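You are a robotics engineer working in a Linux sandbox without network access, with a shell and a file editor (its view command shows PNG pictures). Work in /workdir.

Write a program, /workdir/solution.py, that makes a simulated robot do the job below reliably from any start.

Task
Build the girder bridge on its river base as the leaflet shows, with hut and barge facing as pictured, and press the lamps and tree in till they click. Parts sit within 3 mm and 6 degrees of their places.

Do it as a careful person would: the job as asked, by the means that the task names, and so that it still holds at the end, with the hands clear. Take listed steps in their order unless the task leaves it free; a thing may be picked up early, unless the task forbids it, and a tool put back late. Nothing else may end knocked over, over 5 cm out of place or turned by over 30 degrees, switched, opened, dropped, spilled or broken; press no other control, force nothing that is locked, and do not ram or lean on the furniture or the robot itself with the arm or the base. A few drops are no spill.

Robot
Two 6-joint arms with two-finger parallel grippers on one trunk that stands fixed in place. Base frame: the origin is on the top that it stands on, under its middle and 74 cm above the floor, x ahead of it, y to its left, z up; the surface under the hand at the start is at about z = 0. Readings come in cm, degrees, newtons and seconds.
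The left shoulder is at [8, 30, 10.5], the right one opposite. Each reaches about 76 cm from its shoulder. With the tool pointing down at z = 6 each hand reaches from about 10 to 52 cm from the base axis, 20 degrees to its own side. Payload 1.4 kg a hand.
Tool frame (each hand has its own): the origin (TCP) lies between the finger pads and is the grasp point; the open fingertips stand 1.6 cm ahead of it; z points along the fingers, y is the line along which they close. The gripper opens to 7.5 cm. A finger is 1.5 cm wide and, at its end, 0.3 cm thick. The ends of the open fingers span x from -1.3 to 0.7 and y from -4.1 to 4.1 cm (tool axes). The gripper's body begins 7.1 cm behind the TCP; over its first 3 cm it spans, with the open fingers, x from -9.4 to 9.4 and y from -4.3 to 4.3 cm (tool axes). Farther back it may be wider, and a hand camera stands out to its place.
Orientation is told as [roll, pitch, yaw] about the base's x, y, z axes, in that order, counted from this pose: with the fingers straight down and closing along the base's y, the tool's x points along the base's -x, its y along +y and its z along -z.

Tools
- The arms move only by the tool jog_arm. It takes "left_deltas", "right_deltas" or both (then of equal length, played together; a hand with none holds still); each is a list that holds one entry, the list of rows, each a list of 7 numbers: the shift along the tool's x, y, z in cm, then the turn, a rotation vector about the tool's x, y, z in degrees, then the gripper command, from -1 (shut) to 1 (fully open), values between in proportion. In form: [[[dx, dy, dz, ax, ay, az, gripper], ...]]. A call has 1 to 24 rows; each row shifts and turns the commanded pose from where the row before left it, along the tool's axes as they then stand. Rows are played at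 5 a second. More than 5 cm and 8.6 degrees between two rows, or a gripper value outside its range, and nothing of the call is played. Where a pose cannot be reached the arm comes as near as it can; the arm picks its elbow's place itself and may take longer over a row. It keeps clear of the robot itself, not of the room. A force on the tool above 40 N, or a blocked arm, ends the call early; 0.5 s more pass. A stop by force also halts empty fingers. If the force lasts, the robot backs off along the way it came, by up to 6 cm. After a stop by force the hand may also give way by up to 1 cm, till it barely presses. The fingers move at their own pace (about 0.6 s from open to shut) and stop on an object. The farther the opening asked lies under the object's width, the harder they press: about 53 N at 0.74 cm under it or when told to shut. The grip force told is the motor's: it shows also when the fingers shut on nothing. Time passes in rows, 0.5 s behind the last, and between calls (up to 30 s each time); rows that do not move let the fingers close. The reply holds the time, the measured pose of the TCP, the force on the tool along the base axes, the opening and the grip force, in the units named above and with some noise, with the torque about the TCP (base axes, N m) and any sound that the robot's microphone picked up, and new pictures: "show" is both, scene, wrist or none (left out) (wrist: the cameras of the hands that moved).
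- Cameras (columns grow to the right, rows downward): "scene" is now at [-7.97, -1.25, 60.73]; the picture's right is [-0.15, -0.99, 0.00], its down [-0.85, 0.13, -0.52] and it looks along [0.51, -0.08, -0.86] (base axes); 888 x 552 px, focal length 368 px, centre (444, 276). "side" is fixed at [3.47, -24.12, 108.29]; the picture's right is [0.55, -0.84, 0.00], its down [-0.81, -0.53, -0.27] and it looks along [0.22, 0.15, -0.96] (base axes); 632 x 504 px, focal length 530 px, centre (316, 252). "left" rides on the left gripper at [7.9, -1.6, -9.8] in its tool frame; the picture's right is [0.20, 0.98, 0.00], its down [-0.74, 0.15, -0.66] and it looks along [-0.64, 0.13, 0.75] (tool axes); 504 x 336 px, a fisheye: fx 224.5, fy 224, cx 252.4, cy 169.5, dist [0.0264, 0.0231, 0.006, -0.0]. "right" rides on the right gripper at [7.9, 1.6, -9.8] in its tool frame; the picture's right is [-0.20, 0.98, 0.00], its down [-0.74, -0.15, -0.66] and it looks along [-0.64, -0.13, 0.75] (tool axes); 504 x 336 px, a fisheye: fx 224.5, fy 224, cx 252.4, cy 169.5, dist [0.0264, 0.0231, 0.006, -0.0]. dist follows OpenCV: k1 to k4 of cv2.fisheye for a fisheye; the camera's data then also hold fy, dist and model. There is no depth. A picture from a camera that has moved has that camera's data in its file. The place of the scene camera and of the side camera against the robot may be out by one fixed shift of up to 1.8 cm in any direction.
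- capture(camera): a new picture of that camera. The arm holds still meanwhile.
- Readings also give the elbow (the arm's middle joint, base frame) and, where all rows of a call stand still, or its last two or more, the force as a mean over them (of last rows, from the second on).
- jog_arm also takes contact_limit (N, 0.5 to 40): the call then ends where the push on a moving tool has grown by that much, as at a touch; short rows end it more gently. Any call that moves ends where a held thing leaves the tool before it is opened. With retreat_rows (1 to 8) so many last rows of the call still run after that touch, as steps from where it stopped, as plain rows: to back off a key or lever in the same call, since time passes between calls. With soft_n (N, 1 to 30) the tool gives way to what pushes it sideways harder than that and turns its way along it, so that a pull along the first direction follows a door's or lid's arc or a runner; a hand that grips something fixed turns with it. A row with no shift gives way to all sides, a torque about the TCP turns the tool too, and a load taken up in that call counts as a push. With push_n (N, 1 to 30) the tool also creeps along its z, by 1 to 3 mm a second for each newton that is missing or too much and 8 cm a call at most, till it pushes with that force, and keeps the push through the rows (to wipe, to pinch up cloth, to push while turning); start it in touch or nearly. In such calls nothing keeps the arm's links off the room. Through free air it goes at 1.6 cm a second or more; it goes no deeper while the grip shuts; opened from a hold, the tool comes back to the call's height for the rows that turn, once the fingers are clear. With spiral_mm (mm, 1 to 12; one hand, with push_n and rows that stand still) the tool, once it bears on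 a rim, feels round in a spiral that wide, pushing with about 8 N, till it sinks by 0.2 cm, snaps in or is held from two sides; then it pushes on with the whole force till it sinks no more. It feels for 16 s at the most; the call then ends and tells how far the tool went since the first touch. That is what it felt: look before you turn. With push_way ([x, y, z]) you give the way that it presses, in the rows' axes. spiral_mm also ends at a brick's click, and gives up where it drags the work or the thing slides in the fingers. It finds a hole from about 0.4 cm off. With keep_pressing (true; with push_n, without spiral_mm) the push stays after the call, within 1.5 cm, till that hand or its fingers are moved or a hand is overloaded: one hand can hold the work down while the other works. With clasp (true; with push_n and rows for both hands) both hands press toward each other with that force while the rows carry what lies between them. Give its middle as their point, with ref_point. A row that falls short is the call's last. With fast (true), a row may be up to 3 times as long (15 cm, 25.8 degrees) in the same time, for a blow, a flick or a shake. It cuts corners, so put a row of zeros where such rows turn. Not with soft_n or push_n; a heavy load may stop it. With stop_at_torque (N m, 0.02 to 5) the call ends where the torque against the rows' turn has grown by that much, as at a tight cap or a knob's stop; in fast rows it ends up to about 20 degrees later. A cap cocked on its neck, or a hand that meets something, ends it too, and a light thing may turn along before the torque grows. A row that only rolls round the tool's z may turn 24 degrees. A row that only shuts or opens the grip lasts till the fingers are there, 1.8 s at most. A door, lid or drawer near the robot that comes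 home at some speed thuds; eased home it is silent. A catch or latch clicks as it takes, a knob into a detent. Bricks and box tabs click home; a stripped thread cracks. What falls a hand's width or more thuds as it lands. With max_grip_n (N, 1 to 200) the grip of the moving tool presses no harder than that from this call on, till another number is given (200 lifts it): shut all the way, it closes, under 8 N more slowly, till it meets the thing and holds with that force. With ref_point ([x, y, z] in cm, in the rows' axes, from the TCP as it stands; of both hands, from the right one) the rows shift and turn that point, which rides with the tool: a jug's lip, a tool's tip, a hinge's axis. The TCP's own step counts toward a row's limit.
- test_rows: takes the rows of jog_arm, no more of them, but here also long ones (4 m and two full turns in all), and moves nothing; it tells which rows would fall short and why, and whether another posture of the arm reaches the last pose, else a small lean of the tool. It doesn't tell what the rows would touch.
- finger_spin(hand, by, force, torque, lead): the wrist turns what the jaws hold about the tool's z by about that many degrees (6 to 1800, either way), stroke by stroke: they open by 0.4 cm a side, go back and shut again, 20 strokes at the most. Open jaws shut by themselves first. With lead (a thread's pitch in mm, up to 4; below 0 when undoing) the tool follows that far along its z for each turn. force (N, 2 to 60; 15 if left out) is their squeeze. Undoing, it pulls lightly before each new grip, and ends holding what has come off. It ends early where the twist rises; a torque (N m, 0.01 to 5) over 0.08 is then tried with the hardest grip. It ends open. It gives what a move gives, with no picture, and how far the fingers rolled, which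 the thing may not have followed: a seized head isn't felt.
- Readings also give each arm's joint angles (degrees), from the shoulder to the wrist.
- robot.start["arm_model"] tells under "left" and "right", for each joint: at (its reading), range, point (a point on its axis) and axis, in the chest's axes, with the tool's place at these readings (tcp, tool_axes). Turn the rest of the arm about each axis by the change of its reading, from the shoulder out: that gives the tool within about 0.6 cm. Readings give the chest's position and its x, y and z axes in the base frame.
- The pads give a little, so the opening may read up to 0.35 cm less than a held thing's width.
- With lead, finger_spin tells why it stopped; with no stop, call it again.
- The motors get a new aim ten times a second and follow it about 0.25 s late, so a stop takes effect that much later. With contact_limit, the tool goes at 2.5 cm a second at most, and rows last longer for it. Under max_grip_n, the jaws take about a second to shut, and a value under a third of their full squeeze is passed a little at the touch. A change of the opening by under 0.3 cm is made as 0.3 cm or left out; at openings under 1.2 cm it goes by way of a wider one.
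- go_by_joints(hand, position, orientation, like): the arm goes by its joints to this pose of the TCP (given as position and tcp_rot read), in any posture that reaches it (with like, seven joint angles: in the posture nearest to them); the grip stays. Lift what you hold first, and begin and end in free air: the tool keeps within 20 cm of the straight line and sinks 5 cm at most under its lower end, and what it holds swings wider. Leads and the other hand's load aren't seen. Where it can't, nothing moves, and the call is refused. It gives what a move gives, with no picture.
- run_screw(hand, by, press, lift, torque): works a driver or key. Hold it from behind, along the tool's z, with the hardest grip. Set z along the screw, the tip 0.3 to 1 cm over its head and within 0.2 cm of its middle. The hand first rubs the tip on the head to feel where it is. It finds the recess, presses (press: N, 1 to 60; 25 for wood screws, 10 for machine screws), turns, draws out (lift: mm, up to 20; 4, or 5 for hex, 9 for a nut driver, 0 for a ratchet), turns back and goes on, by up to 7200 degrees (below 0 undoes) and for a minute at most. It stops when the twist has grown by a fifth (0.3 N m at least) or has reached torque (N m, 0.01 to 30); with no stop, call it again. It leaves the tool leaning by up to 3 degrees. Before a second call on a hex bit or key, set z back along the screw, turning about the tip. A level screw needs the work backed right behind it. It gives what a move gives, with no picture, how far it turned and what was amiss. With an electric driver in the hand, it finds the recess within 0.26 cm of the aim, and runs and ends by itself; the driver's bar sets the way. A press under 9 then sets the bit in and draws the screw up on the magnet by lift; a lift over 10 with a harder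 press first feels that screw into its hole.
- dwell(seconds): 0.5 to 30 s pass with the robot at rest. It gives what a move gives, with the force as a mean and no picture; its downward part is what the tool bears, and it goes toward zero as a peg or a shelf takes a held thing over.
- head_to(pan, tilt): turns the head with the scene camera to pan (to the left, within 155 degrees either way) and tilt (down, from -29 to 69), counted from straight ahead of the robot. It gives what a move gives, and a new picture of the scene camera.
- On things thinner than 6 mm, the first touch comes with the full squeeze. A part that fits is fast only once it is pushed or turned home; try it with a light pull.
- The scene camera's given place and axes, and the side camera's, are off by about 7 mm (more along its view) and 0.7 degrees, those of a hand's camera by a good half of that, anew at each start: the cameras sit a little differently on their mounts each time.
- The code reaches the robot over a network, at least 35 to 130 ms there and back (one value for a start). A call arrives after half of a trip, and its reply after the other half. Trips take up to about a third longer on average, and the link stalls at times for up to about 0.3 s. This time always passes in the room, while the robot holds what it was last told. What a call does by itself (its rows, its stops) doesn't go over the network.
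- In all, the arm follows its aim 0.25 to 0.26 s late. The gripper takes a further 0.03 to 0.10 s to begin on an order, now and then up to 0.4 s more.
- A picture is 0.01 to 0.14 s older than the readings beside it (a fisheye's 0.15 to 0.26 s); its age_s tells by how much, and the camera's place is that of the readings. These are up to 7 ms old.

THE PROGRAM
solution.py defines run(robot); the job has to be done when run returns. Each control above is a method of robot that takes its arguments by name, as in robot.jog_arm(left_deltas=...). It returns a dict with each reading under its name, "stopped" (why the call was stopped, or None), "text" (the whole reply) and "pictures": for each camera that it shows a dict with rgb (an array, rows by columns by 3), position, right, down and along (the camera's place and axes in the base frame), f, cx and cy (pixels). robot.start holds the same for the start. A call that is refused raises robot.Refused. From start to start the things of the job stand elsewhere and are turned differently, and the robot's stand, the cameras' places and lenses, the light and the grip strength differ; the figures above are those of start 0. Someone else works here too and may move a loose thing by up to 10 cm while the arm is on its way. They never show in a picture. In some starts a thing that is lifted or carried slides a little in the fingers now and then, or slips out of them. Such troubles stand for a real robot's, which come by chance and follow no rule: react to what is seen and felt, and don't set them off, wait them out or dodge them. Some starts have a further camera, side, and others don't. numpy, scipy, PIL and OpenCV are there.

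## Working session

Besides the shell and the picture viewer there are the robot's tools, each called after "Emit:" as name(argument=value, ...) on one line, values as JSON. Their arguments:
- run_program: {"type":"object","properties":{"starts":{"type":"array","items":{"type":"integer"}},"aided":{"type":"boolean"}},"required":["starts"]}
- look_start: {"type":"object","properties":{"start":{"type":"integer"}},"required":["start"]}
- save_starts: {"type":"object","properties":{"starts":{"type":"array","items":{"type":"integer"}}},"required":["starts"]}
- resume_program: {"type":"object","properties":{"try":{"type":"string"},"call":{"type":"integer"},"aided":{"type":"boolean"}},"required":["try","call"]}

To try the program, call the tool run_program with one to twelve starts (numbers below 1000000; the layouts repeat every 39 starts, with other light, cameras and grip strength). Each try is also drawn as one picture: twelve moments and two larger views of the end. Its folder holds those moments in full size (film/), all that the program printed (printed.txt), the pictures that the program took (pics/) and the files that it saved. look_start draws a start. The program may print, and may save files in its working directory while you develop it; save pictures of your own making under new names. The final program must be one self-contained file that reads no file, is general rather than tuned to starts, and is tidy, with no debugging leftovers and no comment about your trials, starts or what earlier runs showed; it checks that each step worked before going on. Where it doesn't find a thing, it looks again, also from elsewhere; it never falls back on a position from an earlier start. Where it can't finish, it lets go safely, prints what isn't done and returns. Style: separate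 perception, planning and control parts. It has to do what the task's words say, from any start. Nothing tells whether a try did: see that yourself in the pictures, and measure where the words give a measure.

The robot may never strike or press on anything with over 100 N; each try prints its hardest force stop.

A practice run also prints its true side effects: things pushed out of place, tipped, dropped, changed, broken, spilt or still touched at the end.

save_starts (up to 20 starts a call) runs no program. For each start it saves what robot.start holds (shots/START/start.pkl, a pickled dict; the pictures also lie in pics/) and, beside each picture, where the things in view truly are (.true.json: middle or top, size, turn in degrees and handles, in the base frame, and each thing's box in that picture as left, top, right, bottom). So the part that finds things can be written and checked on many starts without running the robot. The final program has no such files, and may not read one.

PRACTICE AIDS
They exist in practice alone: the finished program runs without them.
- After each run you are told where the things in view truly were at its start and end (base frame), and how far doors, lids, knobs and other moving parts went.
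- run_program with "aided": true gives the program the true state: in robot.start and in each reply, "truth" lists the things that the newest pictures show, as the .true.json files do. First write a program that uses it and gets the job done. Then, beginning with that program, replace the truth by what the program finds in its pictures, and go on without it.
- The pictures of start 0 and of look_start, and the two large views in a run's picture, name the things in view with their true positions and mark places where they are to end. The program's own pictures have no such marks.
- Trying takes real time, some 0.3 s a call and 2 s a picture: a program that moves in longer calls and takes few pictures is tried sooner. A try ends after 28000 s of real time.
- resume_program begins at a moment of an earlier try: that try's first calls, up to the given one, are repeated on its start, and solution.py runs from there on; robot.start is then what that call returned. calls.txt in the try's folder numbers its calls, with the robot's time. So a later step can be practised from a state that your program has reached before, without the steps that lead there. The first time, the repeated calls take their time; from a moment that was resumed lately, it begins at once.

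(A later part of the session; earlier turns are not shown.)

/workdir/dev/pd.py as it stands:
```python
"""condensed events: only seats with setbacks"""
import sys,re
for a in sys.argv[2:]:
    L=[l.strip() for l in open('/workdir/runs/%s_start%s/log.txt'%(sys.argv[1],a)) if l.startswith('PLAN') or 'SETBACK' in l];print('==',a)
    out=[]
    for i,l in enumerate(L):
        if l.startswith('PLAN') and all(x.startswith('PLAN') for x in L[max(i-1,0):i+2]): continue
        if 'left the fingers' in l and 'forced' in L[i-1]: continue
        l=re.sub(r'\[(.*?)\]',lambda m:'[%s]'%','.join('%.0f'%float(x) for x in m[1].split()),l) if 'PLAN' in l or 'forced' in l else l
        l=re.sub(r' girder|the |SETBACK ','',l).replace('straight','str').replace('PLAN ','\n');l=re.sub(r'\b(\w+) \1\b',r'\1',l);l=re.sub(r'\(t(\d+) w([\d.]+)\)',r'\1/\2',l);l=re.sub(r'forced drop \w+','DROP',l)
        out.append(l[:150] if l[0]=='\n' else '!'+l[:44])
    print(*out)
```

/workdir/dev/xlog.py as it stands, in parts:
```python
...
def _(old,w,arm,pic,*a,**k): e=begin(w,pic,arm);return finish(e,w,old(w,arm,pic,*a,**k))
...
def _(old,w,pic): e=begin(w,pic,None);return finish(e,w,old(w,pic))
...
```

Emit:
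run_program(starts=[272,254,266,237,241,243,245,256,258,259,261,262])

```text
start 272: the program ran to its end; ended at 1639 s after 829 calls; force stops 0; side effects: none; picture: runs/018_start272/film.png
truly, at the start (base frame, cm): stone abutment middle [17.2, -21.2, 4.4], turned 106.0 degrees; pier footing middle [27.4, -34.7, 2.2], turned 88.0 degrees; brick pier middle [32.6, -51.3, 2.9], turned 99.0 degrees; stone abutment middle [29.4, -24.3, 5.3], turned -103.0 degrees; pier footing middle [43.5, -49.6, 1.8], turned -130.0 degrees; brick pier middle [11.1, -48.4, 2.9], turned 43.0 degrees; track deck middle [18.0, 13.7, 1.2], turned -115.0 degrees; straight girder middle [25.7, 30.2, 2.5], turned -90.0 degrees; straight girder middle [37.1, 30.2, 2.5], turned -90.0 degrees; track deck middle [26.6, -6.9, 1.6], turned -116.0 degrees; bowed girder middle [29.5, 30.2, 3.1], turned -90.0 degrees; bowed girder middle [40.9, 30.2, 3.1], turned -90.0 degrees; track deck middle [54.1, -34.5, 1.3], turned -116.0 degrees; straight girder middle [33.3, 30.2, 2.5], turned -90.0 degrees; straight girder middle [44.7, 30.2, 2.5], turned -90.0 degrees; lineside hut middle [41.9, 20.4, 3.0], turned -87.0 degrees
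truly, at the end (base frame, cm): stone abutment middle [44.9, -22.2, 6.3], turned 90.0 degrees; pier footing middle [44.8, -10.4, 3.2], turned 90.0 degrees; brick pier middle [44.9, 0.6, 6.6], turned 91.0 degrees; stone abutment middle [44.8, 12.4, 6.3], turned -90.0 degrees; pier footing middle [44.9, 0.6, 3.2], turned -90.0 degrees; brick pier middle [44.8, -10.4, 6.6], turned 90.0 degrees; track deck middle [44.9, 6.1, 9.3], turned -90.0 degrees; straight girder middle [47.2, 6.1, 10.4], turned -90.0 degrees; straight girder middle [42.5, 6.1, 10.4], turned 90.0 degrees; track deck middle [44.9, -16.0, 9.3], turned 90.0 degrees; bowed girder middle [42.6, -4.9, 11.0], turned -90.0 degrees; bowed girder middle [47.2, -4.9, 11.0], turned -91.0 degrees; track deck middle [44.9, -4.9, 9.3], turned -90.0 degrees; straight girder middle [42.5, -15.9, 10.4], turned -90.0 degrees; straight girder middle [47.2, -16.0, 10.4], turned -90.0 degrees; lineside hut middle [37.6, 11.6, 4.0], turned -90.0 degrees
The bridge is built.

start 254: the program ran to its end; ended at 1468 s after 715 calls; force stops 0; side effects: none; picture: runs/018_start254/film.png
truly, at the start (base frame, cm): stone abutment middle [56.1, -34.1, 4.4], turned -110.0 degrees; pier footing middle [37.0, -43.5, 2.2], turned 126.0 degrees; brick pier middle [14.6, -24.9, 2.9], turned -168.0 degrees; stone abutment middle [55.9, -47.6, 4.4], turned 40.0 degrees; pier footing middle [44.0, -29.8, 2.2], turned -69.0 degrees; brick pier middle [24.7, -37.9, 3.8], turned -58.0 degrees; track deck middle [17.1, 9.0, 1.2], turned 35.0 degrees; straight girder middle [25.7, 30.2, 2.5], turned -90.0 degrees; straight girder middle [37.1, 30.2, 2.5], turned -90.0 degrees; track deck middle [26.7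, -5.0, 1.6], turned -90.0 degrees; bowed girder middle [29.5, 30.2, 3.1], turned -90.0 degrees; bowed girder middle [40.9, 30.2, 3.1], turned -90.0 degrees; track deck middle [26.9, -22.4, 1.6], turned -109.0 degrees; straight girder middle [33.3, 30.2, 2.5], turned -90.0 degrees; straight girder middle [44.7, 30.2, 2.5], turned -90.0 degrees; lineside hut middle [31.1, 16.8, 3.0], turned 171.0 degrees
truly, at the end (base frame, cm): stone abutment middle [44.8, 12.4, 6.3], turned -90.0 degrees; pier footing middle [44.8, -10.4, 3.2], turned -90.0 degrees; brick pier middle [44.8, -10.4, 6.6], turned 90.0 degrees; stone abutment middle [44.8, -22.3, 6.3], turned 90.0 degrees; pier footing middle [44.8, 0.6, 3.2], turned -90.0 degrees; brick pier middle [44.8, 0.5, 6.6], turned -89.0 degrees; track deck middle [44.8, 6.0, 9.3], turned 90.0 degrees; straight girder middle [42.4, 5.9, 10.4], turned 90.0 degrees; straight girder middle [47.2, -16.0, 10.4], turned -91.0 degrees; track deck middle [44.9, -5.0, 9.3], turned -90.0 degrees; bowed girder middle [42.5, -5.0, 11.0], turned -90.0 degrees; bowed girder middle [47.2, -4.9, 11.0], turned -90.0 degrees; track deck middle [44.8, -16.0, 9.3], turned 90.0 degrees; straight girder middle [47.1, 6.0, 10.4], turned -90.0 degrees; straight girder middle [42.5, -15.9, 10.4], turned -90.0 degrees; lineside hut middle [37.5, 11.5, 4.0], turned -90.0 degrees
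The bridge is built.

start 266: the program ran to its end; ended at 1509 s after 792 calls; force stops 0; side effects: none; picture: runs/018_start266/film.png
truly, at the start (base frame, cm): stone abutment middle [11.2, -18.3, 4.4], turned -141.0 degrees; pier footing middle [25.8, -32.0, 2.2], turned 130.0 degrees; brick pier middle [19.9, -46.4, 2.9], turned 113.0 degrees; stone abutment middle [47.0, -45.3, 4.4], turned -86.0 degrees; pier footing middle [35.4, -28.3, 2.2], turned -89.0 degrees; brick pier middle [51.7, -25.6, 3.8], turned 34.0 degrees; track deck middle [15.9, 9.5, 1.1], turned 123.0 degrees; straight girder middle [25.7, 35.2, 2.5], turned -90.0 degrees; straight girder middle [37.1, 35.2, 2.5], turned -90.0 degrees; track deck middle [26.7, 0.0, 1.6], turned -90.0 degrees; bowed girder middle [29.5, 35.2, 3.1], turned -90.0 degrees; bowed girder middle [40.9, 35.2, 3.1], turned -90.0 degrees; track deck middle [26.0, -13.4, 1.6], turned -159.0 degrees; straight girder middle [33.3, 35.2, 2.5], turned -90.0 degrees; straight girder middle [44.7, 35.2, 2.5], turned -90.0 degrees; lineside hut middle [31.3, 21.2, 3.0], turned 178.0 degrees
truly, at the end (base frame, cm): stone abutment middle [44.8, 17.3, 6.3], turned -90.0 degrees; pier footing middle [44.9, -5.5, 3.2], turned 90.0 degrees; brick pier middle [44.9, 5.6, 6.6], turned 90.0 degrees; stone abutment middle [44.9, -17.3, 6.3], turned 90.0 degrees; pier footing middle [44.9, 5.5, 3.2], turned -90.0 degrees; brick pier middle [44.9, -5.5, 6.6], turned 90.0 degrees; track deck middle [44.8, 11.0, 9.3], turned -90.0 degrees; straight girder middle [47.1, 11.0, 10.4], turned -90.0 degrees; straight girder middle [47.3, -11.1, 10.4], turned 90.0 degrees; track deck middle [44.9,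 -11.0, 9.3], turned 90.0 degrees; bowed girder middle [47.3, 0.1, 11.0], turned 90.0 degrees; bowed girder middle [42.6, 0.1, 11.0], turned -90.0 degrees; track deck middle [44.9, 0.1, 9.3], turned -90.0 degrees; straight girder middle [42.5, 11.0, 10.4], turned -90.0 degrees; straight girder middle [42.6, -11.1, 10.4], turned -90.0 degrees; lineside hut middle [37.5, 16.5, 4.0], turned -90.0 degrees
The bridge is built.

start 237: the program ran to its end; ended at 1530 s after 730 calls; force stops 0; side effects: none; picture: runs/018_start237/film.png
truly, at the start (base frame, cm): stone abutment middle [39.1, -2.3, 5.3], turned 108.0 degrees; pier footing middle [23.8, 4.0, 2.2], turned 18.0 degrees; brick pier middle [49.1, 0.6, 3.3], turned -104.0 degrees; stone abutment middle [34.6, -15.1, 4.4], turned 89.0 degrees; pier footing middle [25.2, -15.1, 1.3], turned -72.0 degrees; brick pier middle [16.8, -7.9, 3.8], turned 140.0 degrees; track deck middle [7.1, 47.3, 0.7], turned -5.0 degrees; straight girder middle [20.7, 65.2, 2.5], turned -90.0 degrees; straight girder middle [32.1, 65.2, 2.5], turned -90.0 degrees; track deck middle [20.9, 31.1, 1.6], turned -54.0 degrees; bowed girder middle [24.5, 65.2, 3.1], turned -90.0 degrees; bowed girder middle [35.9, 65.2, 3.1], turned -90.0 degrees; track deck middle [14.5, 8.1, 1.3], turned 78.0 degrees; straight girder middle [28.3, 65.2, 2.5], turned -90.0 degrees; straight girder middle [39.7, 65.2, 2.5], turned -90.0 degrees; lineside hut middle [37.2, 53.0, 3.0], turned -14.0 degrees
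truly, at the end (base frame, cm): stone abutment middle [39.9, 47.4, 6.3], turned -90.0 degrees; pier footing middle [39.9, 35.6, 3.2], turned 90.0 degrees; brick pier middle [39.9, 24.6, 6.6], turned -90.0 degrees; stone abutment middle [39.9, 12.8, 6.3], turned 91.0 degrees; pier footing middle [39.9, 24.6, 3.2], turned -90.0 degrees; brick pier middle [39.9, 35.7, 6.6], turned -90.0 degrees; track deck middle [39.9, 19.1, 9.3], turned 90.0 degrees; straight girder middle [42.2, 41.2, 10.4], turned 90.0 degrees; straight girder middle [42.3, 19.2, 10.4], turned 90.0 degrees; track deck middle [39.9, 41.2, 9.3], turned -90.0 degrees; bowed girder middle [42.3, 30.1, 11.0], turned 90.0 degrees; bowed girder middle [37.6, 30.1, 11.0], turned -90.0 degrees; track deck middle [39.9, 30.2, 9.3], turned 90.0 degrees; straight girder middle [37.5, 41.2, 10.4], turned 90.0 degrees; straight girder middle [37.6, 19.1, 10.4], turned 90.0 degrees; lineside hut middle [32.6, 46.6, 4.0], turned -90.0 degrees
The bridge is built.

start 241: the program ran to its end; ended at 1856 s after 878 calls; force stops 0; side effects: none; picture: runs/018_start241/film.png
truly, at the start (base frame, cm): stone abutment middle [45.7, -25.2, 5.3], turned 85.0 degrees; pier footing middle [37.7, -30.2, 2.2], turned -33.0 degrees; brick pier middle [16.5, -10.3, 2.9], turned -153.0 degrees; stone abutment middle [54.9, -33.7, 4.9], turned -59.0 degrees; pier footing middle [33.8, -38.9, 1.9], turned 30.0 degrees; brick pier middle [14.5, -37.9, 2.9], turned 66.0 degrees; track deck middle [19.2, 28.9, 1.2], turned -93.0 degrees; straight girder middle [25.7, 40.2, 2.5], turned -90.0 degrees; straight girder middle [37.1, 40.2, 2.5], turned -90.0 degrees; track deck middle [24.6, 8.7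, 1.6], turned 12.0 degrees; bowed girder middle [29.5, 40.2, 3.1], turned -90.0 degrees; bowed girder middle [40.9, 40.2, 3.1], turned -90.0 degrees; track deck middle [19.9, -21.5, 1.4], turned -5.0 degrees; straight girder middle [33.3, 40.2, 2.5], turned -90.0 degrees; straight girder middle [44.7, 40.2, 2.5], turned -90.0 degrees; lineside hut middle [61.6, 32.0, 2.1], turned -137.0 degrees
truly, at the end (base frame, cm): stone abutment middle [44.8, 22.3, 6.3], turned -90.0 degrees; pier footing middle [44.9, -0.5, 3.2], turned -90.0 degrees; brick pier middle [44.9, 10.5, 6.6], turned -90.0 degrees; stone abutment middle [44.9, -12.3, 6.3], turned 90.0 degrees; pier footing middle [44.9, 10.5, 3.2], turned 90.0 degrees; brick pier middle [44.9, -0.5, 6.6], turned 90.0 degrees; track deck middle [44.8, -6.0, 9.3], turned 90.0 degrees; straight girder middle [47.2, -6.0, 10.4], turned 90.0 degrees; straight girder middle [42.5, 15.9, 10.4], turned -90.0 degrees; track deck middle [44.9, 15.9, 9.3], turned 90.0 degrees; bowed girder middle [47.2, 4.9, 11.0], turned -90.0 degrees; bowed girder middle [42.5, 4.9, 11.0], turned -90.0 degrees; track deck middle [44.9, 4.9, 9.3], turned 90.0 degrees; straight girder middle [47.2, 15.9, 10.4], turned -90.0 degrees; straight girder middle [42.5, -6.1, 10.4], turned -90.0 degrees; lineside hut middle [37.6, 21.5, 4.0], turned -91.0 degrees
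The bridge is built.

start 243: the program ran to its end; ended at 1538 s after 757 calls; force stops 0; side effects: none; picture: runs/018_start243/film.png
truly, at the start (base frame, cm): stone abutment middle [55.8, -38.6, 4.7], turned 122.0 degrees; pier footing middle [30.5, -27.6, 2.2], turned 166.0 degrees; brick pier middle [24.9, -34.5, 3.8], turned 89.0 degrees; stone abutment middle [43.9, -51.2, 5.3], turned 179.0 degrees; pier footing middle [31.8, -45.2, 2.2], turned -10.0 degrees; brick pier middle [17.6, -26.3, 1.2], turned -26.0 degrees; track deck middle [26.7, 5.0, 1.6], turned -87.0 degrees; straight girder middle [25.7, 25.2, 2.5], turned -90.0 degrees; straight girder middle [37.1, 25.2, 2.5], turned -90.0 degrees; track deck middle [26.7, -10.0, 1.6], turned -90.0 degrees; bowed girder middle [29.5, 25.2, 3.1], turned -90.0 degrees; bowed girder middle [40.9, 25.2, 3.1], turned -90.0 degrees; track deck middle [19.8, -40.6, 1.4], turned -1.0 degrees; straight girder middle [33.3, 25.2, 2.5], turned -90.0 degrees; straight girder middle [44.7, 25.2, 2.5], turned -90.0 degrees; lineside hut middle [13.8, 8.3, 2.1], turned -153.0 degrees
truly, at the end (base frame, cm): stone abutment middle [44.9, -27.2, 6.3], turned 90.0 degrees; pier footing middle [44.9, -4.4, 3.2], turned -90.0 degrees; brick pier middle [44.8, -4.4, 6.6], turned 90.0 degrees; stone abutment middle [44.9, 7.4, 6.3], turned -90.0 degrees; pier footing middle [44.8, -15.4, 3.2], turned 90.0 degrees; brick pier middle [44.8, -15.4, 6.6], turned 90.0 degrees; track deck middle [44.8, -9.8, 9.3], turned 90.0 degrees; straight girder middle [47.1, -20.9, 10.4], turned -90.0 degrees; straight girder middle [47.2, 1.0, 10.4], turned 90.0 degrees; track deck middle [44.8,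 -20.9, 9.3], turned 90.0 degrees; bowed girder middle [47.2, -9.8, 11.0], turned -90.0 degrees; bowed girder middle [42.5, -9.8, 11.0], turned -90.0 degrees; track deck middle [44.8, 1.0, 9.3], turned -90.0 degrees; straight girder middle [42.5, 1.0, 10.4], turned 90.0 degrees; straight girder middle [42.4, -21.0, 10.4], turned -90.0 degrees; lineside hut middle [37.5, 6.5, 4.0], turned -91.0 degrees
The bridge is built.

start 245: the program ran to its end; ended at 2265 s after 1071 calls; force stops 0; side effects: none; picture: runs/018_start245/film.png
truly, at the start (base frame, cm): stone abutment middle [33.7, -22.4, 5.3], turned 33.0 degrees; pier footing middle [17.0, -36.2, 1.3], turned 178.0 degrees; brick pier middle [24.4, -26.3, 3.8], turned -18.0 degrees; stone abutment middle [50.9, -40.6, 4.8], turned -16.0 degrees; pier footing middle [36.1, -40.1, 1.3], turned 90.0 degrees; brick pier middle [17.4, -12.6, 1.2], turned 163.0 degrees; track deck middle [29.7, 11.1, 1.6], turned 87.0 degrees; straight girder middle [25.7, 40.2, 2.5], turned -90.0 degrees; straight girder middle [37.1, 40.2, 2.5], turned -90.0 degrees; track deck middle [16.4, 12.1, 1.2], turned -156.0 degrees; bowed girder middle [29.5, 40.2, 3.1], turned -90.0 degrees; bowed girder middle [40.9, 40.2, 3.1], turned -90.0 degrees; track deck middle [26.4, -2.8, 1.6], turned 138.0 degrees; straight girder middle [33.3, 40.2, 2.5], turned -90.0 degrees; straight girder middle [44.7, 40.2, 2.5], turned -90.0 degrees; lineside hut middle [64.3, 32.9, 2.1], turned 151.0 degrees
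truly, at the end (base frame, cm): stone abutment middle [44.8, 22.3, 6.3], turned -90.0 degrees; pier footing middle [44.9, -0.6, 3.2], turned -90.0 degrees; brick pier middle [44.8, 10.4, 6.6], turned 90.0 degrees; stone abutment middle [44.9, -12.3, 6.3], turned 90.0 degrees; pier footing middle [44.8, 10.5, 3.2], turned 90.0 degrees; brick pier middle [44.9, -0.6, 6.6], turned -90.0 degrees; track deck middle [44.9, 4.9, 9.3], turned -89.0 degrees; straight girder middle [47.3, -6.1, 10.4], turned 90.0 degrees; straight girder middle [47.2, 15.9, 10.4], turned -90.0 degrees; track deck middle [44.8, 16.0, 9.3], turned -90.0 degrees; bowed girder middle [47.2, 4.8, 11.0], turned -89.0 degrees; bowed girder middle [42.5, 4.8, 11.0], turned 90.0 degrees; track deck middle [44.9, -6.1, 9.3], turned -90.0 degrees; straight girder middle [42.5, 16.0, 10.4], turned -90.0 degrees; straight girder middle [42.6, -6.1, 10.4], turned 90.0 degrees; lineside hut middle [37.6, 21.4, 4.0], turned -90.0 degrees
The bridge is built.

start 256: the program ran to its end; ended at 1817 s after 858 calls; force stops 0; side effects: none; picture: runs/018_start256/film.png
truly, at the start (base frame, cm): stone abutment middle [28.4, -19.8, 4.4], turned -81.0 degrees; pier footing middle [53.1, -9.8, 1.9], turned 170.0 degrees; brick pier middle [14.0, -18.0, 2.9], turned 147.0 degrees; stone abutment middle [45.7, -15.8, 5.3], turned -8.0 degrees; pier footing middle [30.9, -11.2, 2.2], turned 114.0 degrees; brick pier middle [17.8, -9.3, 1.2], turned 122.0 degrees; track deck middle [24.0, 43.2, 1.6], turned 150.0 degrees; straight girder middle [25.7, 60.2, 2.5], turned -90.0 degrees; straight girder middle [37.1, 60.2, 2.5], turned -90.0 degrees; track deck middle [24.5, 25.6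, 1.6], turned -27.0 degrees; bowed girder middle [29.5, 60.2, 3.1], turned -90.0 degrees; bowed girder middle [40.9, 60.2, 3.1], turned -90.0 degrees; track deck middle [21.9, 8.9, 1.6], turned 51.0 degrees; straight girder middle [33.3, 60.2, 2.5], turned -90.0 degrees; straight girder middle [44.7, 60.2, 2.5], turned -90.0 degrees; lineside hut middle [18.5, 54.3, 2.1], turned 56.0 degrees
truly, at the end (base frame, cm): stone abutment middle [44.8, 42.4, 6.3], turned -90.0 degrees; pier footing middle [44.8, 19.6, 3.2], turned -90.0 degrees; brick pier middle [44.8, 30.6, 6.6], turned -90.0 degrees; stone abutment middle [44.8, 7.8, 6.3], turned 89.0 degrees; pier footing middle [44.9, 30.6, 3.2], turned 90.0 degrees; brick pier middle [44.8, 19.6, 6.6], turned 90.0 degrees; track deck middle [44.8, 25.1, 9.3], turned 90.0 degrees; straight girder middle [47.2, 14.0, 10.4], turned -90.0 degrees; straight girder middle [42.5, 36.0, 10.4], turned 90.0 degrees; track deck middle [44.8, 14.0, 9.3], turned 90.0 degrees; bowed girder middle [47.2, 25.0, 11.0], turned -90.0 degrees; bowed girder middle [42.5, 25.0, 11.0], turned 90.0 degrees; track deck middle [44.9, 36.1, 9.3], turned -90.0 degrees; straight girder middle [47.2, 36.0, 10.4], turned 90.0 degrees; straight girder middle [42.5, 14.0, 10.4], turned 90.0 degrees; lineside hut middle [37.5, 41.5, 4.0], turned -89.0 degrees
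The bridge is built.

start 258: the program ran to its end; ended at 1671 s after 818 calls; force stops 0; side effects: none; picture: runs/018_start258/film.png
truly, at the start (base frame, cm): stone abutment middle [54.7, -26.7, 4.9], turned -58.0 degrees; pier footing middle [53.7, -34.7, 1.8], turned 24.0 degrees; brick pier middle [33.2, -46.2, 2.9], turned -98.0 degrees; stone abutment middle [44.1, -27.5, 5.3], turned 104.0 degrees; pier footing middle [24.2, -38.7, 2.2], turned -88.0 degrees; brick pier middle [30.7, -27.7, 3.8], turned -153.0 degrees; track deck middle [18.2, 25.5, 1.2], turned 4.0 degrees; straight girder middle [25.7, 35.2, 2.5], turned -90.0 degrees; straight girder middle [37.1, 35.2, 2.5], turned -90.0 degrees; track deck middle [26.7, 0.0, 1.6], turned -90.0 degrees; bowed girder middle [29.5, 35.2, 3.1], turned -90.0 degrees; bowed girder middle [40.9, 35.2, 3.1], turned -90.0 degrees; track deck middle [22.9, -17.6, 1.6], turned -16.0 degrees; straight girder middle [33.3, 35.2, 2.5], turned -90.0 degrees; straight girder middle [44.7, 35.2, 2.5], turned -90.0 degrees; lineside hut middle [19.8, 16.2, 2.7], turned 42.0 degrees
truly, at the end (base frame, cm): stone abutment middle [44.9, -17.4, 6.3], turned 90.0 degrees; pier footing middle [44.9, -5.5, 3.2], turned 90.0 degrees; brick pier middle [44.9, 5.5, 6.6], turned -90.0 degrees; stone abutment middle [44.9, 17.3, 6.3], turned -90.0 degrees; pier footing middle [44.8, 5.5, 3.2], turned 90.0 degrees; brick pier middle [44.9, -5.6, 6.6], turned -90.0 degrees; track deck middle [44.9, -11.1, 9.3], turned -90.0 degrees; straight girder middle [47.2, -11.2, 10.4], turned -90.0 degrees; straight girder middle [42.6, 11.0, 10.4], turned -90.0 degrees; track deck middle [44.9,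 0.0, 9.3], turned -90.0 degrees; bowed girder middle [42.5, -0.1, 11.0], turned 90.0 degrees; bowed girder middle [47.3, 0.0, 11.0], turned -90.0 degrees; track deck middle [44.9, 11.0, 9.3], turned -90.0 degrees; straight girder middle [47.2, 11.0, 10.4], turned -90.0 degrees; straight girder middle [42.5, -11.1, 10.4], turned -90.0 degrees; lineside hut middle [37.6, 16.4, 4.0], turned -90.0 degrees
The bridge is built.

start 259: the program ran to its end; ended at 1491 s after 743 calls; force stops 0; side effects: none; picture: runs/018_start259/film.png
truly, at the start (base frame, cm): stone abutment middle [21.7, -40.2, 5.3], turned -115.0 degrees; pier footing middle [58.6, -34.3, 1.3], turned -92.0 degrees; brick pier middle [48.2, -32.3, 3.8], turned 5.0 degrees; stone abutment middle [42.3, -44.2, 5.3], turned -30.0 degrees; pier footing middle [23.5, -49.2, 1.8], turned -174.0 degrees; brick pier middle [34.7, -32.0, 3.8], turned 82.0 degrees; track deck middle [28.6, 2.7, 1.6], turned 73.0 degrees; straight girder middle [25.7, 30.2, 2.5], turned -90.0 degrees; straight girder middle [37.1, 30.2, 2.5], turned -90.0 degrees; track deck middle [11.5, 2.0, 0.7], turned -103.0 degrees; bowed girder middle [29.5, 30.2, 3.1], turned -90.0 degrees; bowed girder middle [40.9, 30.2, 3.1], turned -90.0 degrees; track deck middle [26.4, -18.7, 1.6], turned 34.0 degrees; straight girder middle [33.3, 30.2, 2.5], turned -90.0 degrees; straight girder middle [44.7, 30.2, 2.5], turned -90.0 degrees; lineside hut middle [47.1, 39.5, 2.1], turned 38.0 degrees
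truly, at the end (base frame, cm): stone abutment middle [44.8, -22.2, 6.3], turned 90.0 degrees; pier footing middle [44.8, -10.4, 3.2], turned -90.0 degrees; brick pier middle [44.8, -10.5, 6.6], turned -90.0 degrees; stone abutment middle [44.8, 12.3, 6.3], turned -90.0 degrees; pier footing middle [44.9, 0.6, 3.2], turned -90.0 degrees; brick pier middle [44.8, 0.5, 6.6], turned 90.0 degrees; track deck middle [44.8, 6.0, 9.3], turned -90.0 degrees; straight girder middle [47.1, 5.9, 10.4], turned -89.0 degrees; straight girder middle [47.1, -16.0, 10.4], turned -90.0 degrees; track deck middle [44.8, -16.0, 9.3], turned 90.0 degrees; bowed girder middle [42.5, -5.0, 11.0], turned 90.0 degrees; bowed girder middle [47.2, -5.0, 11.0], turned -90.0 degrees; track deck middle [44.9, -5.0, 9.3], turned 90.0 degrees; straight girder middle [42.4, 5.9, 10.4], turned 90.0 degrees; straight girder middle [42.5, -15.9, 10.4], turned -90.0 degrees; lineside hut middle [37.5, 11.6, 4.0], turned -90.0 degrees
The bridge is built.

start 261: the program ran to its end; ended at 1385 s after 685 calls; force stops 0; side effects: none; picture: runs/018_start261/film.png
truly, at the start (base frame, cm): stone abutment middle [32.6, -26.5, 2.6], turned -174.0 degrees; pier footing middle [18.0, -15.9, 1.7], turned -139.0 degrees; brick pier middle [39.1, -2.1, 3.8], turned 73.0 degrees; stone abutment middle [48.2, -14.6, 5.3], turned -151.0 degrees; pier footing middle [29.0, -9.6, 2.2], turned -52.0 degrees; brick pier middle [26.1, 20.4, 3.8], turned -38.0 degrees; track deck middle [18.7, 43.9, 1.3], turned -1.0 degrees; straight girder middle [25.7, 60.2, 2.5], turned -90.0 degrees; straight girder middle [37.1, 60.2, 2.5], turned -90.0 degrees; track deck middle [15.1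, 9.3, 0.7], turned 64.0 degrees; bowed girder middle [29.5, 60.2, 3.1], turned -90.0 degrees; bowed girder middle [40.9, 60.2, 3.1], turned -90.0 degrees; track deck middle [28.4, 7.6, 1.6], turned 69.0 degrees; straight girder middle [33.3, 60.2, 2.5], turned -90.0 degrees; straight girder middle [44.7, 60.2, 2.5], turned -90.0 degrees; lineside hut middle [59.7, 59.3, 2.1], turned -80.0 degrees
truly, at the end (base frame, cm): stone abutment middle [44.8, 7.7, 6.3], turned 90.0 degrees; pier footing middle [44.9, 19.5, 3.2], turned -89.0 degrees; brick pier middle [44.9, 19.5, 6.6], turned 91.0 degrees; stone abutment middle [44.8, 42.4, 6.3], turned -90.0 degrees; pier footing middle [44.9, 30.6, 3.2], turned -90.0 degrees; brick pier middle [44.8, 30.6, 6.6], turned -90.0 degrees; track deck middle [44.8, 36.0, 9.3], turned 90.0 degrees; straight girder middle [47.2, 14.0, 10.4], turned -90.0 degrees; straight girder middle [47.2, 36.0, 10.4], turned 90.0 degrees; track deck middle [44.8, 25.0, 9.3], turned -90.0 degrees; bowed girder middle [47.1, 25.1, 11.0], turned -90.0 degrees; bowed girder middle [42.5, 25.0, 11.0], turned 90.0 degrees; track deck middle [44.8, 14.0, 9.3], turned -90.0 degrees; straight girder middle [42.5, 36.0, 10.4], turned 90.0 degrees; straight girder middle [42.5, 13.9, 10.4], turned 90.0 degrees; lineside hut middle [37.6, 41.5, 4.0], turned -90.0 degrees
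The bridge is built.

start 262: the program ran to its end; ended at 2023 s after 1003 calls; force stops 0; side effects: none; picture: runs/018_start262/film.png
truly, at the start (base frame, cm): stone abutment middle [28.0, -7.8, 5.3], turned 46.0 degrees; pier footing middle [56.2, -13.7, 1.3], turned -176.0 degrees; brick pier middle [38.9, -9.1, 3.8], turned 111.0 degrees; stone abutment middle [12.8, 3.3, 4.4], turned 139.0 degrees; pier footing middle [30.1, -18.3, 1.9], turned 61.0 degrees; brick pier middle [45.5, -16.9, 3.8], turned 45.0 degrees; track deck middle [21.6, 41.2, 1.6], turned -154.0 degrees; straight girder middle [25.7, 60.2, 2.5], turned -90.0 degrees; straight girder middle [37.1, 60.2, 2.5], turned -90.0 degrees; track deck middle [26.7, 25.0, 1.6], turned -90.0 degrees; bowed girder middle [29.5, 60.2, 3.1], turned -90.0 degrees; bowed girder middle [40.9, 60.2, 3.1], turned -90.0 degrees; track deck middle [28.3, 4.8, 1.6], turned 87.0 degrees; straight girder middle [33.3, 60.2, 2.5], turned -90.0 degrees; straight girder middle [44.7, 60.2, 2.5], turned -90.0 degrees; lineside hut middle [21.4, 33.4, 3.0], turned -176.0 degrees
truly, at the end (base frame, cm): stone abutment middle [45.0, 7.7, 6.3], turned 90.0 degrees; pier footing middle [45.0, 19.5, 3.2], turned 90.0 degrees; brick pier middle [45.0, 30.6, 6.6], turned -90.0 degrees; stone abutment middle [44.9, 42.4, 6.3], turned -90.0 degrees; pier footing middle [45.0, 30.5, 3.2], turned 90.0 degrees; brick pier middle [45.0, 19.5, 6.6], turned 91.0 degrees; track deck middle [45.0, 14.0, 9.3], turned -90.0 degrees; straight girder middle [47.3, 36.1, 10.4], turned 90.0 degrees; straight girder middle [47.4, 13.9, 10.4], turned -90.0 degrees; track deck middle [44.9, 36.1,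 9.3], turned 90.0 degrees; bowed girder middle [47.3, 25.0, 11.0], turned 90.0 degrees; bowed girder middle [42.6, 25.1, 11.0], turned 89.0 degrees; track deck middle [45.0, 25.0, 9.3], turned 90.0 degrees; straight girder middle [42.6, 36.1, 10.4], turned 90.0 degrees; straight girder middle [42.6, 14.0, 10.4], turned 90.0 degrees; lineside hut middle [37.7, 41.5, 4.0], turned -91.0 degrees
The bridge is built.
```

```bash
cd /workdir/dev; cp -r ../src ../src_bak018; python pd.py 018 272 254 266 237 241 243 245 256 258 259 261 262; ls ../runs/018_start272 ../runs/018_start272/film
```

```text
== 272

right pier [-31,-43,3] t1 1.9 r10/5.0 r10/5.0 t=456 !pier does not go in 
right pier [3,-6,12] t0 4.2 held r10/5.1 t=587
== 254

right pier [-27,-20,3] t0 5.8 r23/5.0 r20/5.0 t=433 !pier has slid in fingers 
right pier [-27,-20,8] t0 6.7 held r23/5.2 r10/2.8 r10/2.8 t=452 
barge [16,35,2] t0 7.9 l15/2.2 l10/2.2 t=1100 !barge is not where it was 
barge [16,30,2] t1 8.0 l15/2.2 l10/2.2 t=1144 !barge has slid in fingers 
barge [16,30,6] t5 9.7 held l12/2.3 r10/2.2 r10/2.2 t=1160
== 266

hut [-11,21,3] t0 2.7 l30/3.7 l30/3.7 t=1066 !hut is not where it was 
hut [-16,16,3] t1 2.0 l31/3.7 l30/3.7 t=1130 
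right lamp [-16,26,5] t0 3.7 l35/1.4 l35/1.4 t=1218 !lamp is not where it was 
right lamp [-16,26,4] t1 5.6 l39/1.4 l40/1.4 t=1236
== 237

== 241

right footing [-4,-35,2] t1 3.0 r20/3.0 r20/3.0 t=344 !footing is not where it was 
right footing [-5,-25,2] t1 1.5 r10/3.0 r10/3.0 t=389 
middle deck [-23,24,1] t12 6.4 l23/5.8 l20/5.8 t=747 !hand has met something 
middle deck [-23,24,1] t10 5.6 l22/5.8 l20/5.8 t=816 !hand has met something 
middle deck [-22,-27,2] t7 8.2 l17/5.8 l20/5.8 t=856 !deck has slid in fingers 
middle deck [3,0,14] t7 3.2 held l22/6.0 t=886 
right deck [-23,24,1] t11 16.5 l32/5.8 l*92/5.8 r*87/5.8 r40/5.8 t=927 !hand has met something 
right deck [-23,24,1] t10 20.2 l32/5.8 l*82/5.8 r*76/5.8 r40/5.8 t=973 !hand has met something 
right deck [-23,24,1] t10 17.1 l21/5.8 l*93/5.8 r*83/5.8 r50/5.8 t=1025 !hand has met something 
right deck [-23,24,1] t10 20.7 l20/5.8 l*75/5.8 r*78/5.8 r70/5.8 t=1072
== 243

left footing [-11,-18,2] t0 1.3 r0/5.6 r0/5.6 t=212 !there is no free way !there is no free way 
right footing [-10,-35,2] t1 1.1 r1/5.6 r0/5.6 t=364
== 245

left pier [-18,-31,4] t0 4.8 l40/2.8 l40/2.8 t=1080 !pier does not go in 
left pier [3,5,12] t1 5.4 held l42/2.9 t=1212 
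left deck [-26,7,1] t5 0.7 l7/5.8 l10/5.8 t=1287 !deck has slid in fingers 
left deck [3,11,14] t1 3.5 held l12/5.9 t=1315 
barge [11,32,2] t18 7.4 l27/1.7 l40/1.7 t=1871 !barge has left fingers 
barge [-5,7,4] t1 4.9 l9/2.2 l10/2.2 t=1912 
right lamp [-11,26,5] t1 2.8 l11/1.4 l10/1.4 t=2069 !lamp is not where it was 
right lamp [-11,25,4] t1 4.8 l11/1.4 l10/1.4 t=2092 !lamp is not where it was 
right lamp [-11,26,4] t2 5.2 l9/1.4 l10/1.4 t=2117
== 256

right footing [11,-35,2] t28 9.7 r22/5.6 r50/5.6 l0/5.6 l0/5.6 t=525 !footing is not where it was 
right footing [11,-35,2] t35 14.7 r18/5.6 r50/5.6 l0/5.6 l0/5.6 t=557 !footing has slid in fingers 
right footing [11,-35,7] t35 9.7 held r50/6.0 l0/5.6 l0/5.6 t=580
== 258

rear middle bowed [-1,35,3] t2 3.8 l29/0.7 l30/0.7 t=1134 !a pose is out of reach 
rear middle bowed [5,-0,13] t4 8.3 held l30/0.8 t=1178
== 259

== 261

right footing [-24,-41,1] t0 1.2 l0/5.6 l0/5.6 t=264 !a pose is out of reach 
right footing [-24,-41,2] t20 2.0 l10/5.6 l30/5.6 t=290
== 262

left footing [-12,-43,2] t14 5.6 l34/3.0 l40/3.0 t=249 !footing does not go in 
left footing [3,5,8] t1 7.9 held l39/3.1 l0/3.0 l0/3.0 t=385 
middle deck [-14,-20,2] t1 3.0 l1/5.8 l0/5.8 t=754 !deck has left fingers 
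middle deck [-12,-22,2] t1 4.5 l10/5.8 l10/5.8 t=791 
right deck [-20,16,1] t180 13.8 l10/5.8 l*61/5.8 r*65/5.8 r50/5.8 t=830 !deck has slid in fingers 
right deck [3,-11,14] t4 6.4 held r53/6.0 t=903 !deck is not clearly seen in hand 
right deck [3,-11,15] t1 9.6 held r51/6.0 t=908 !deck is not clearly seen in hand 
right deck [3,-11,16] t2 12.7 held r53/6.0 l10/5.8 l10/5.8 t=926 !deck is not clearly seen in hand 
right deck [-14,-31,7] t0 13.2 held r53/6.0 l10/5.8 l10/5.8 t=939 !deck has slid in fingers 
right deck [-15,-31,9] t4 10.9 held r49/5.9 t=946 !deck has slid in fingers 
right deck [3,-11,14] t4 14.3 held r53/5.9 t=961 !deck does not go in 
right deck [3,-11,15] t1 14.9 held r53/5.9 l30/5.8 l30/5.8 t=1088 !deck is not clearly seen in hand 
right deck [-2,-33,8] t0 15.6 held r53/5.9 l10/5.8 l10/5.8 t=1102 !deck is not clearly seen in hand !what is to carry part has come loose 
right abutment [3,-18,6] t11 0.6 l23/4.4 l20/4.4 t=1191
../runs/018_start272:
calls.txt
end.pkl
film
film.png
log.pkl
log.txt
pics
printed.txt
solution.py

../runs/018_start272/film:
00_0s.png
01_52s.png
02_131s.png
03_261s.png
04_403s.png
05_598s.png
06_755s.png
07_890s.png
08_1034s.png
09_1255s.png
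10_1459s.png
11_1639s.png
```

View /workdir/runs/018_start272/film.png

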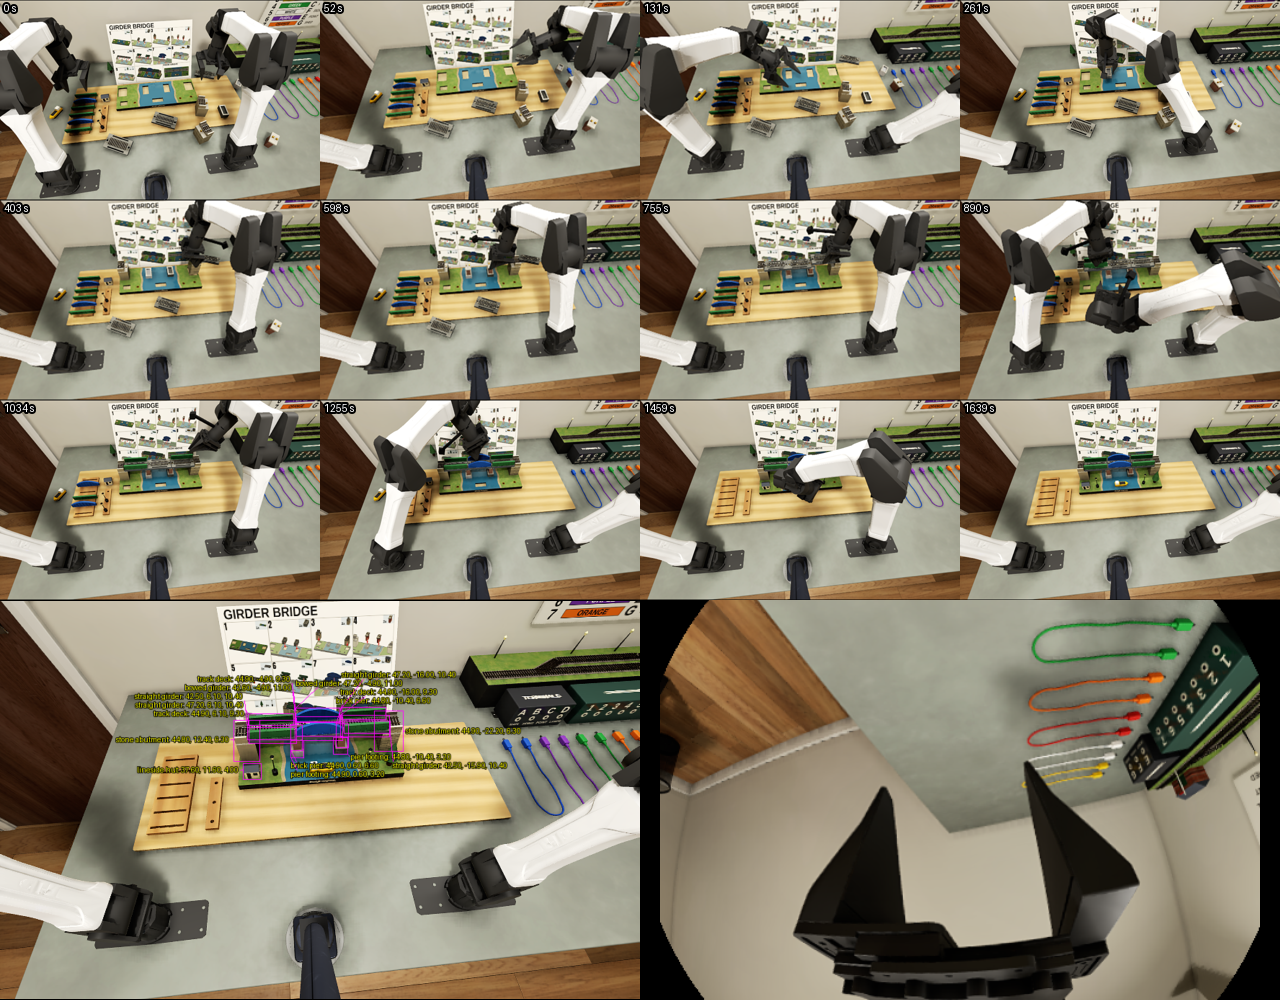

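```bash
cd /workdir; cat > dev/endm.py <<'EOF'
import sys,glob,cv2,numpy as np,re
run=sys.argv[1]; ims=[]
for d in sorted(glob.glob(f'/workdir/runs/{run}_start*')):
    if len(sys.argv)>2 and d.split('start')[1] not in sys.argv[2:]: continue
    ps=sorted([p for p in glob.glob(d+'/pics/*.png') if 'left' in p or 'right' in p],key=lambda p:int(re.findall(r'(\d+)_[a-z]+\.png',p)[0]))
    im=cv2.imread(ps[-1])[20:290,70:434]
    im=(255*(im/255)**0.7).astype(np.uint8); im=cv2.resize(im,None,fx=1.35,fy=1.35,interpolation=cv2.INTER_CUBIC)
    cv2.putText(im,d.split('start')[1],(5,20),0,0.7,(0,0,255),2); ims.append(im)
while len(ims)%3: ims.append(ims[0]*0)
cv2.imwrite('/workdir/v/a.png',np.vstack([np.hstack(ims[i:i+3]) for i in range(0,len(ims),3)]))
EOF
python dev/endm.py 018; ls runs/018_start272/pics | tail -3; for s in 272 254 266 237 241 243 245 256 258 259 261 262; do echo -n "$s: "; grep -o "heard: [a-z ,]*" runs/018_start$s/log.txt | sort | uniq -c | tr '\n' ' '; echo; done
```

```text
869_right.png
872_right.json
872_right.png
272:       3 heard: snap 
254:       3 heard: snap 
266:       3 heard: snap 
237:       3 heard: snap 
241:       3 heard: snap 
243:       3 heard: snap 
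245:       3 heard: snap       1 heard: thud stopped in row  
256:       3 heard: snap 
258:       3 heard: snap 
259:       3 heard: snap 
261:       3 heard: snap 
262:       3 heard: snap       1 heard: thud stopped in row  
```

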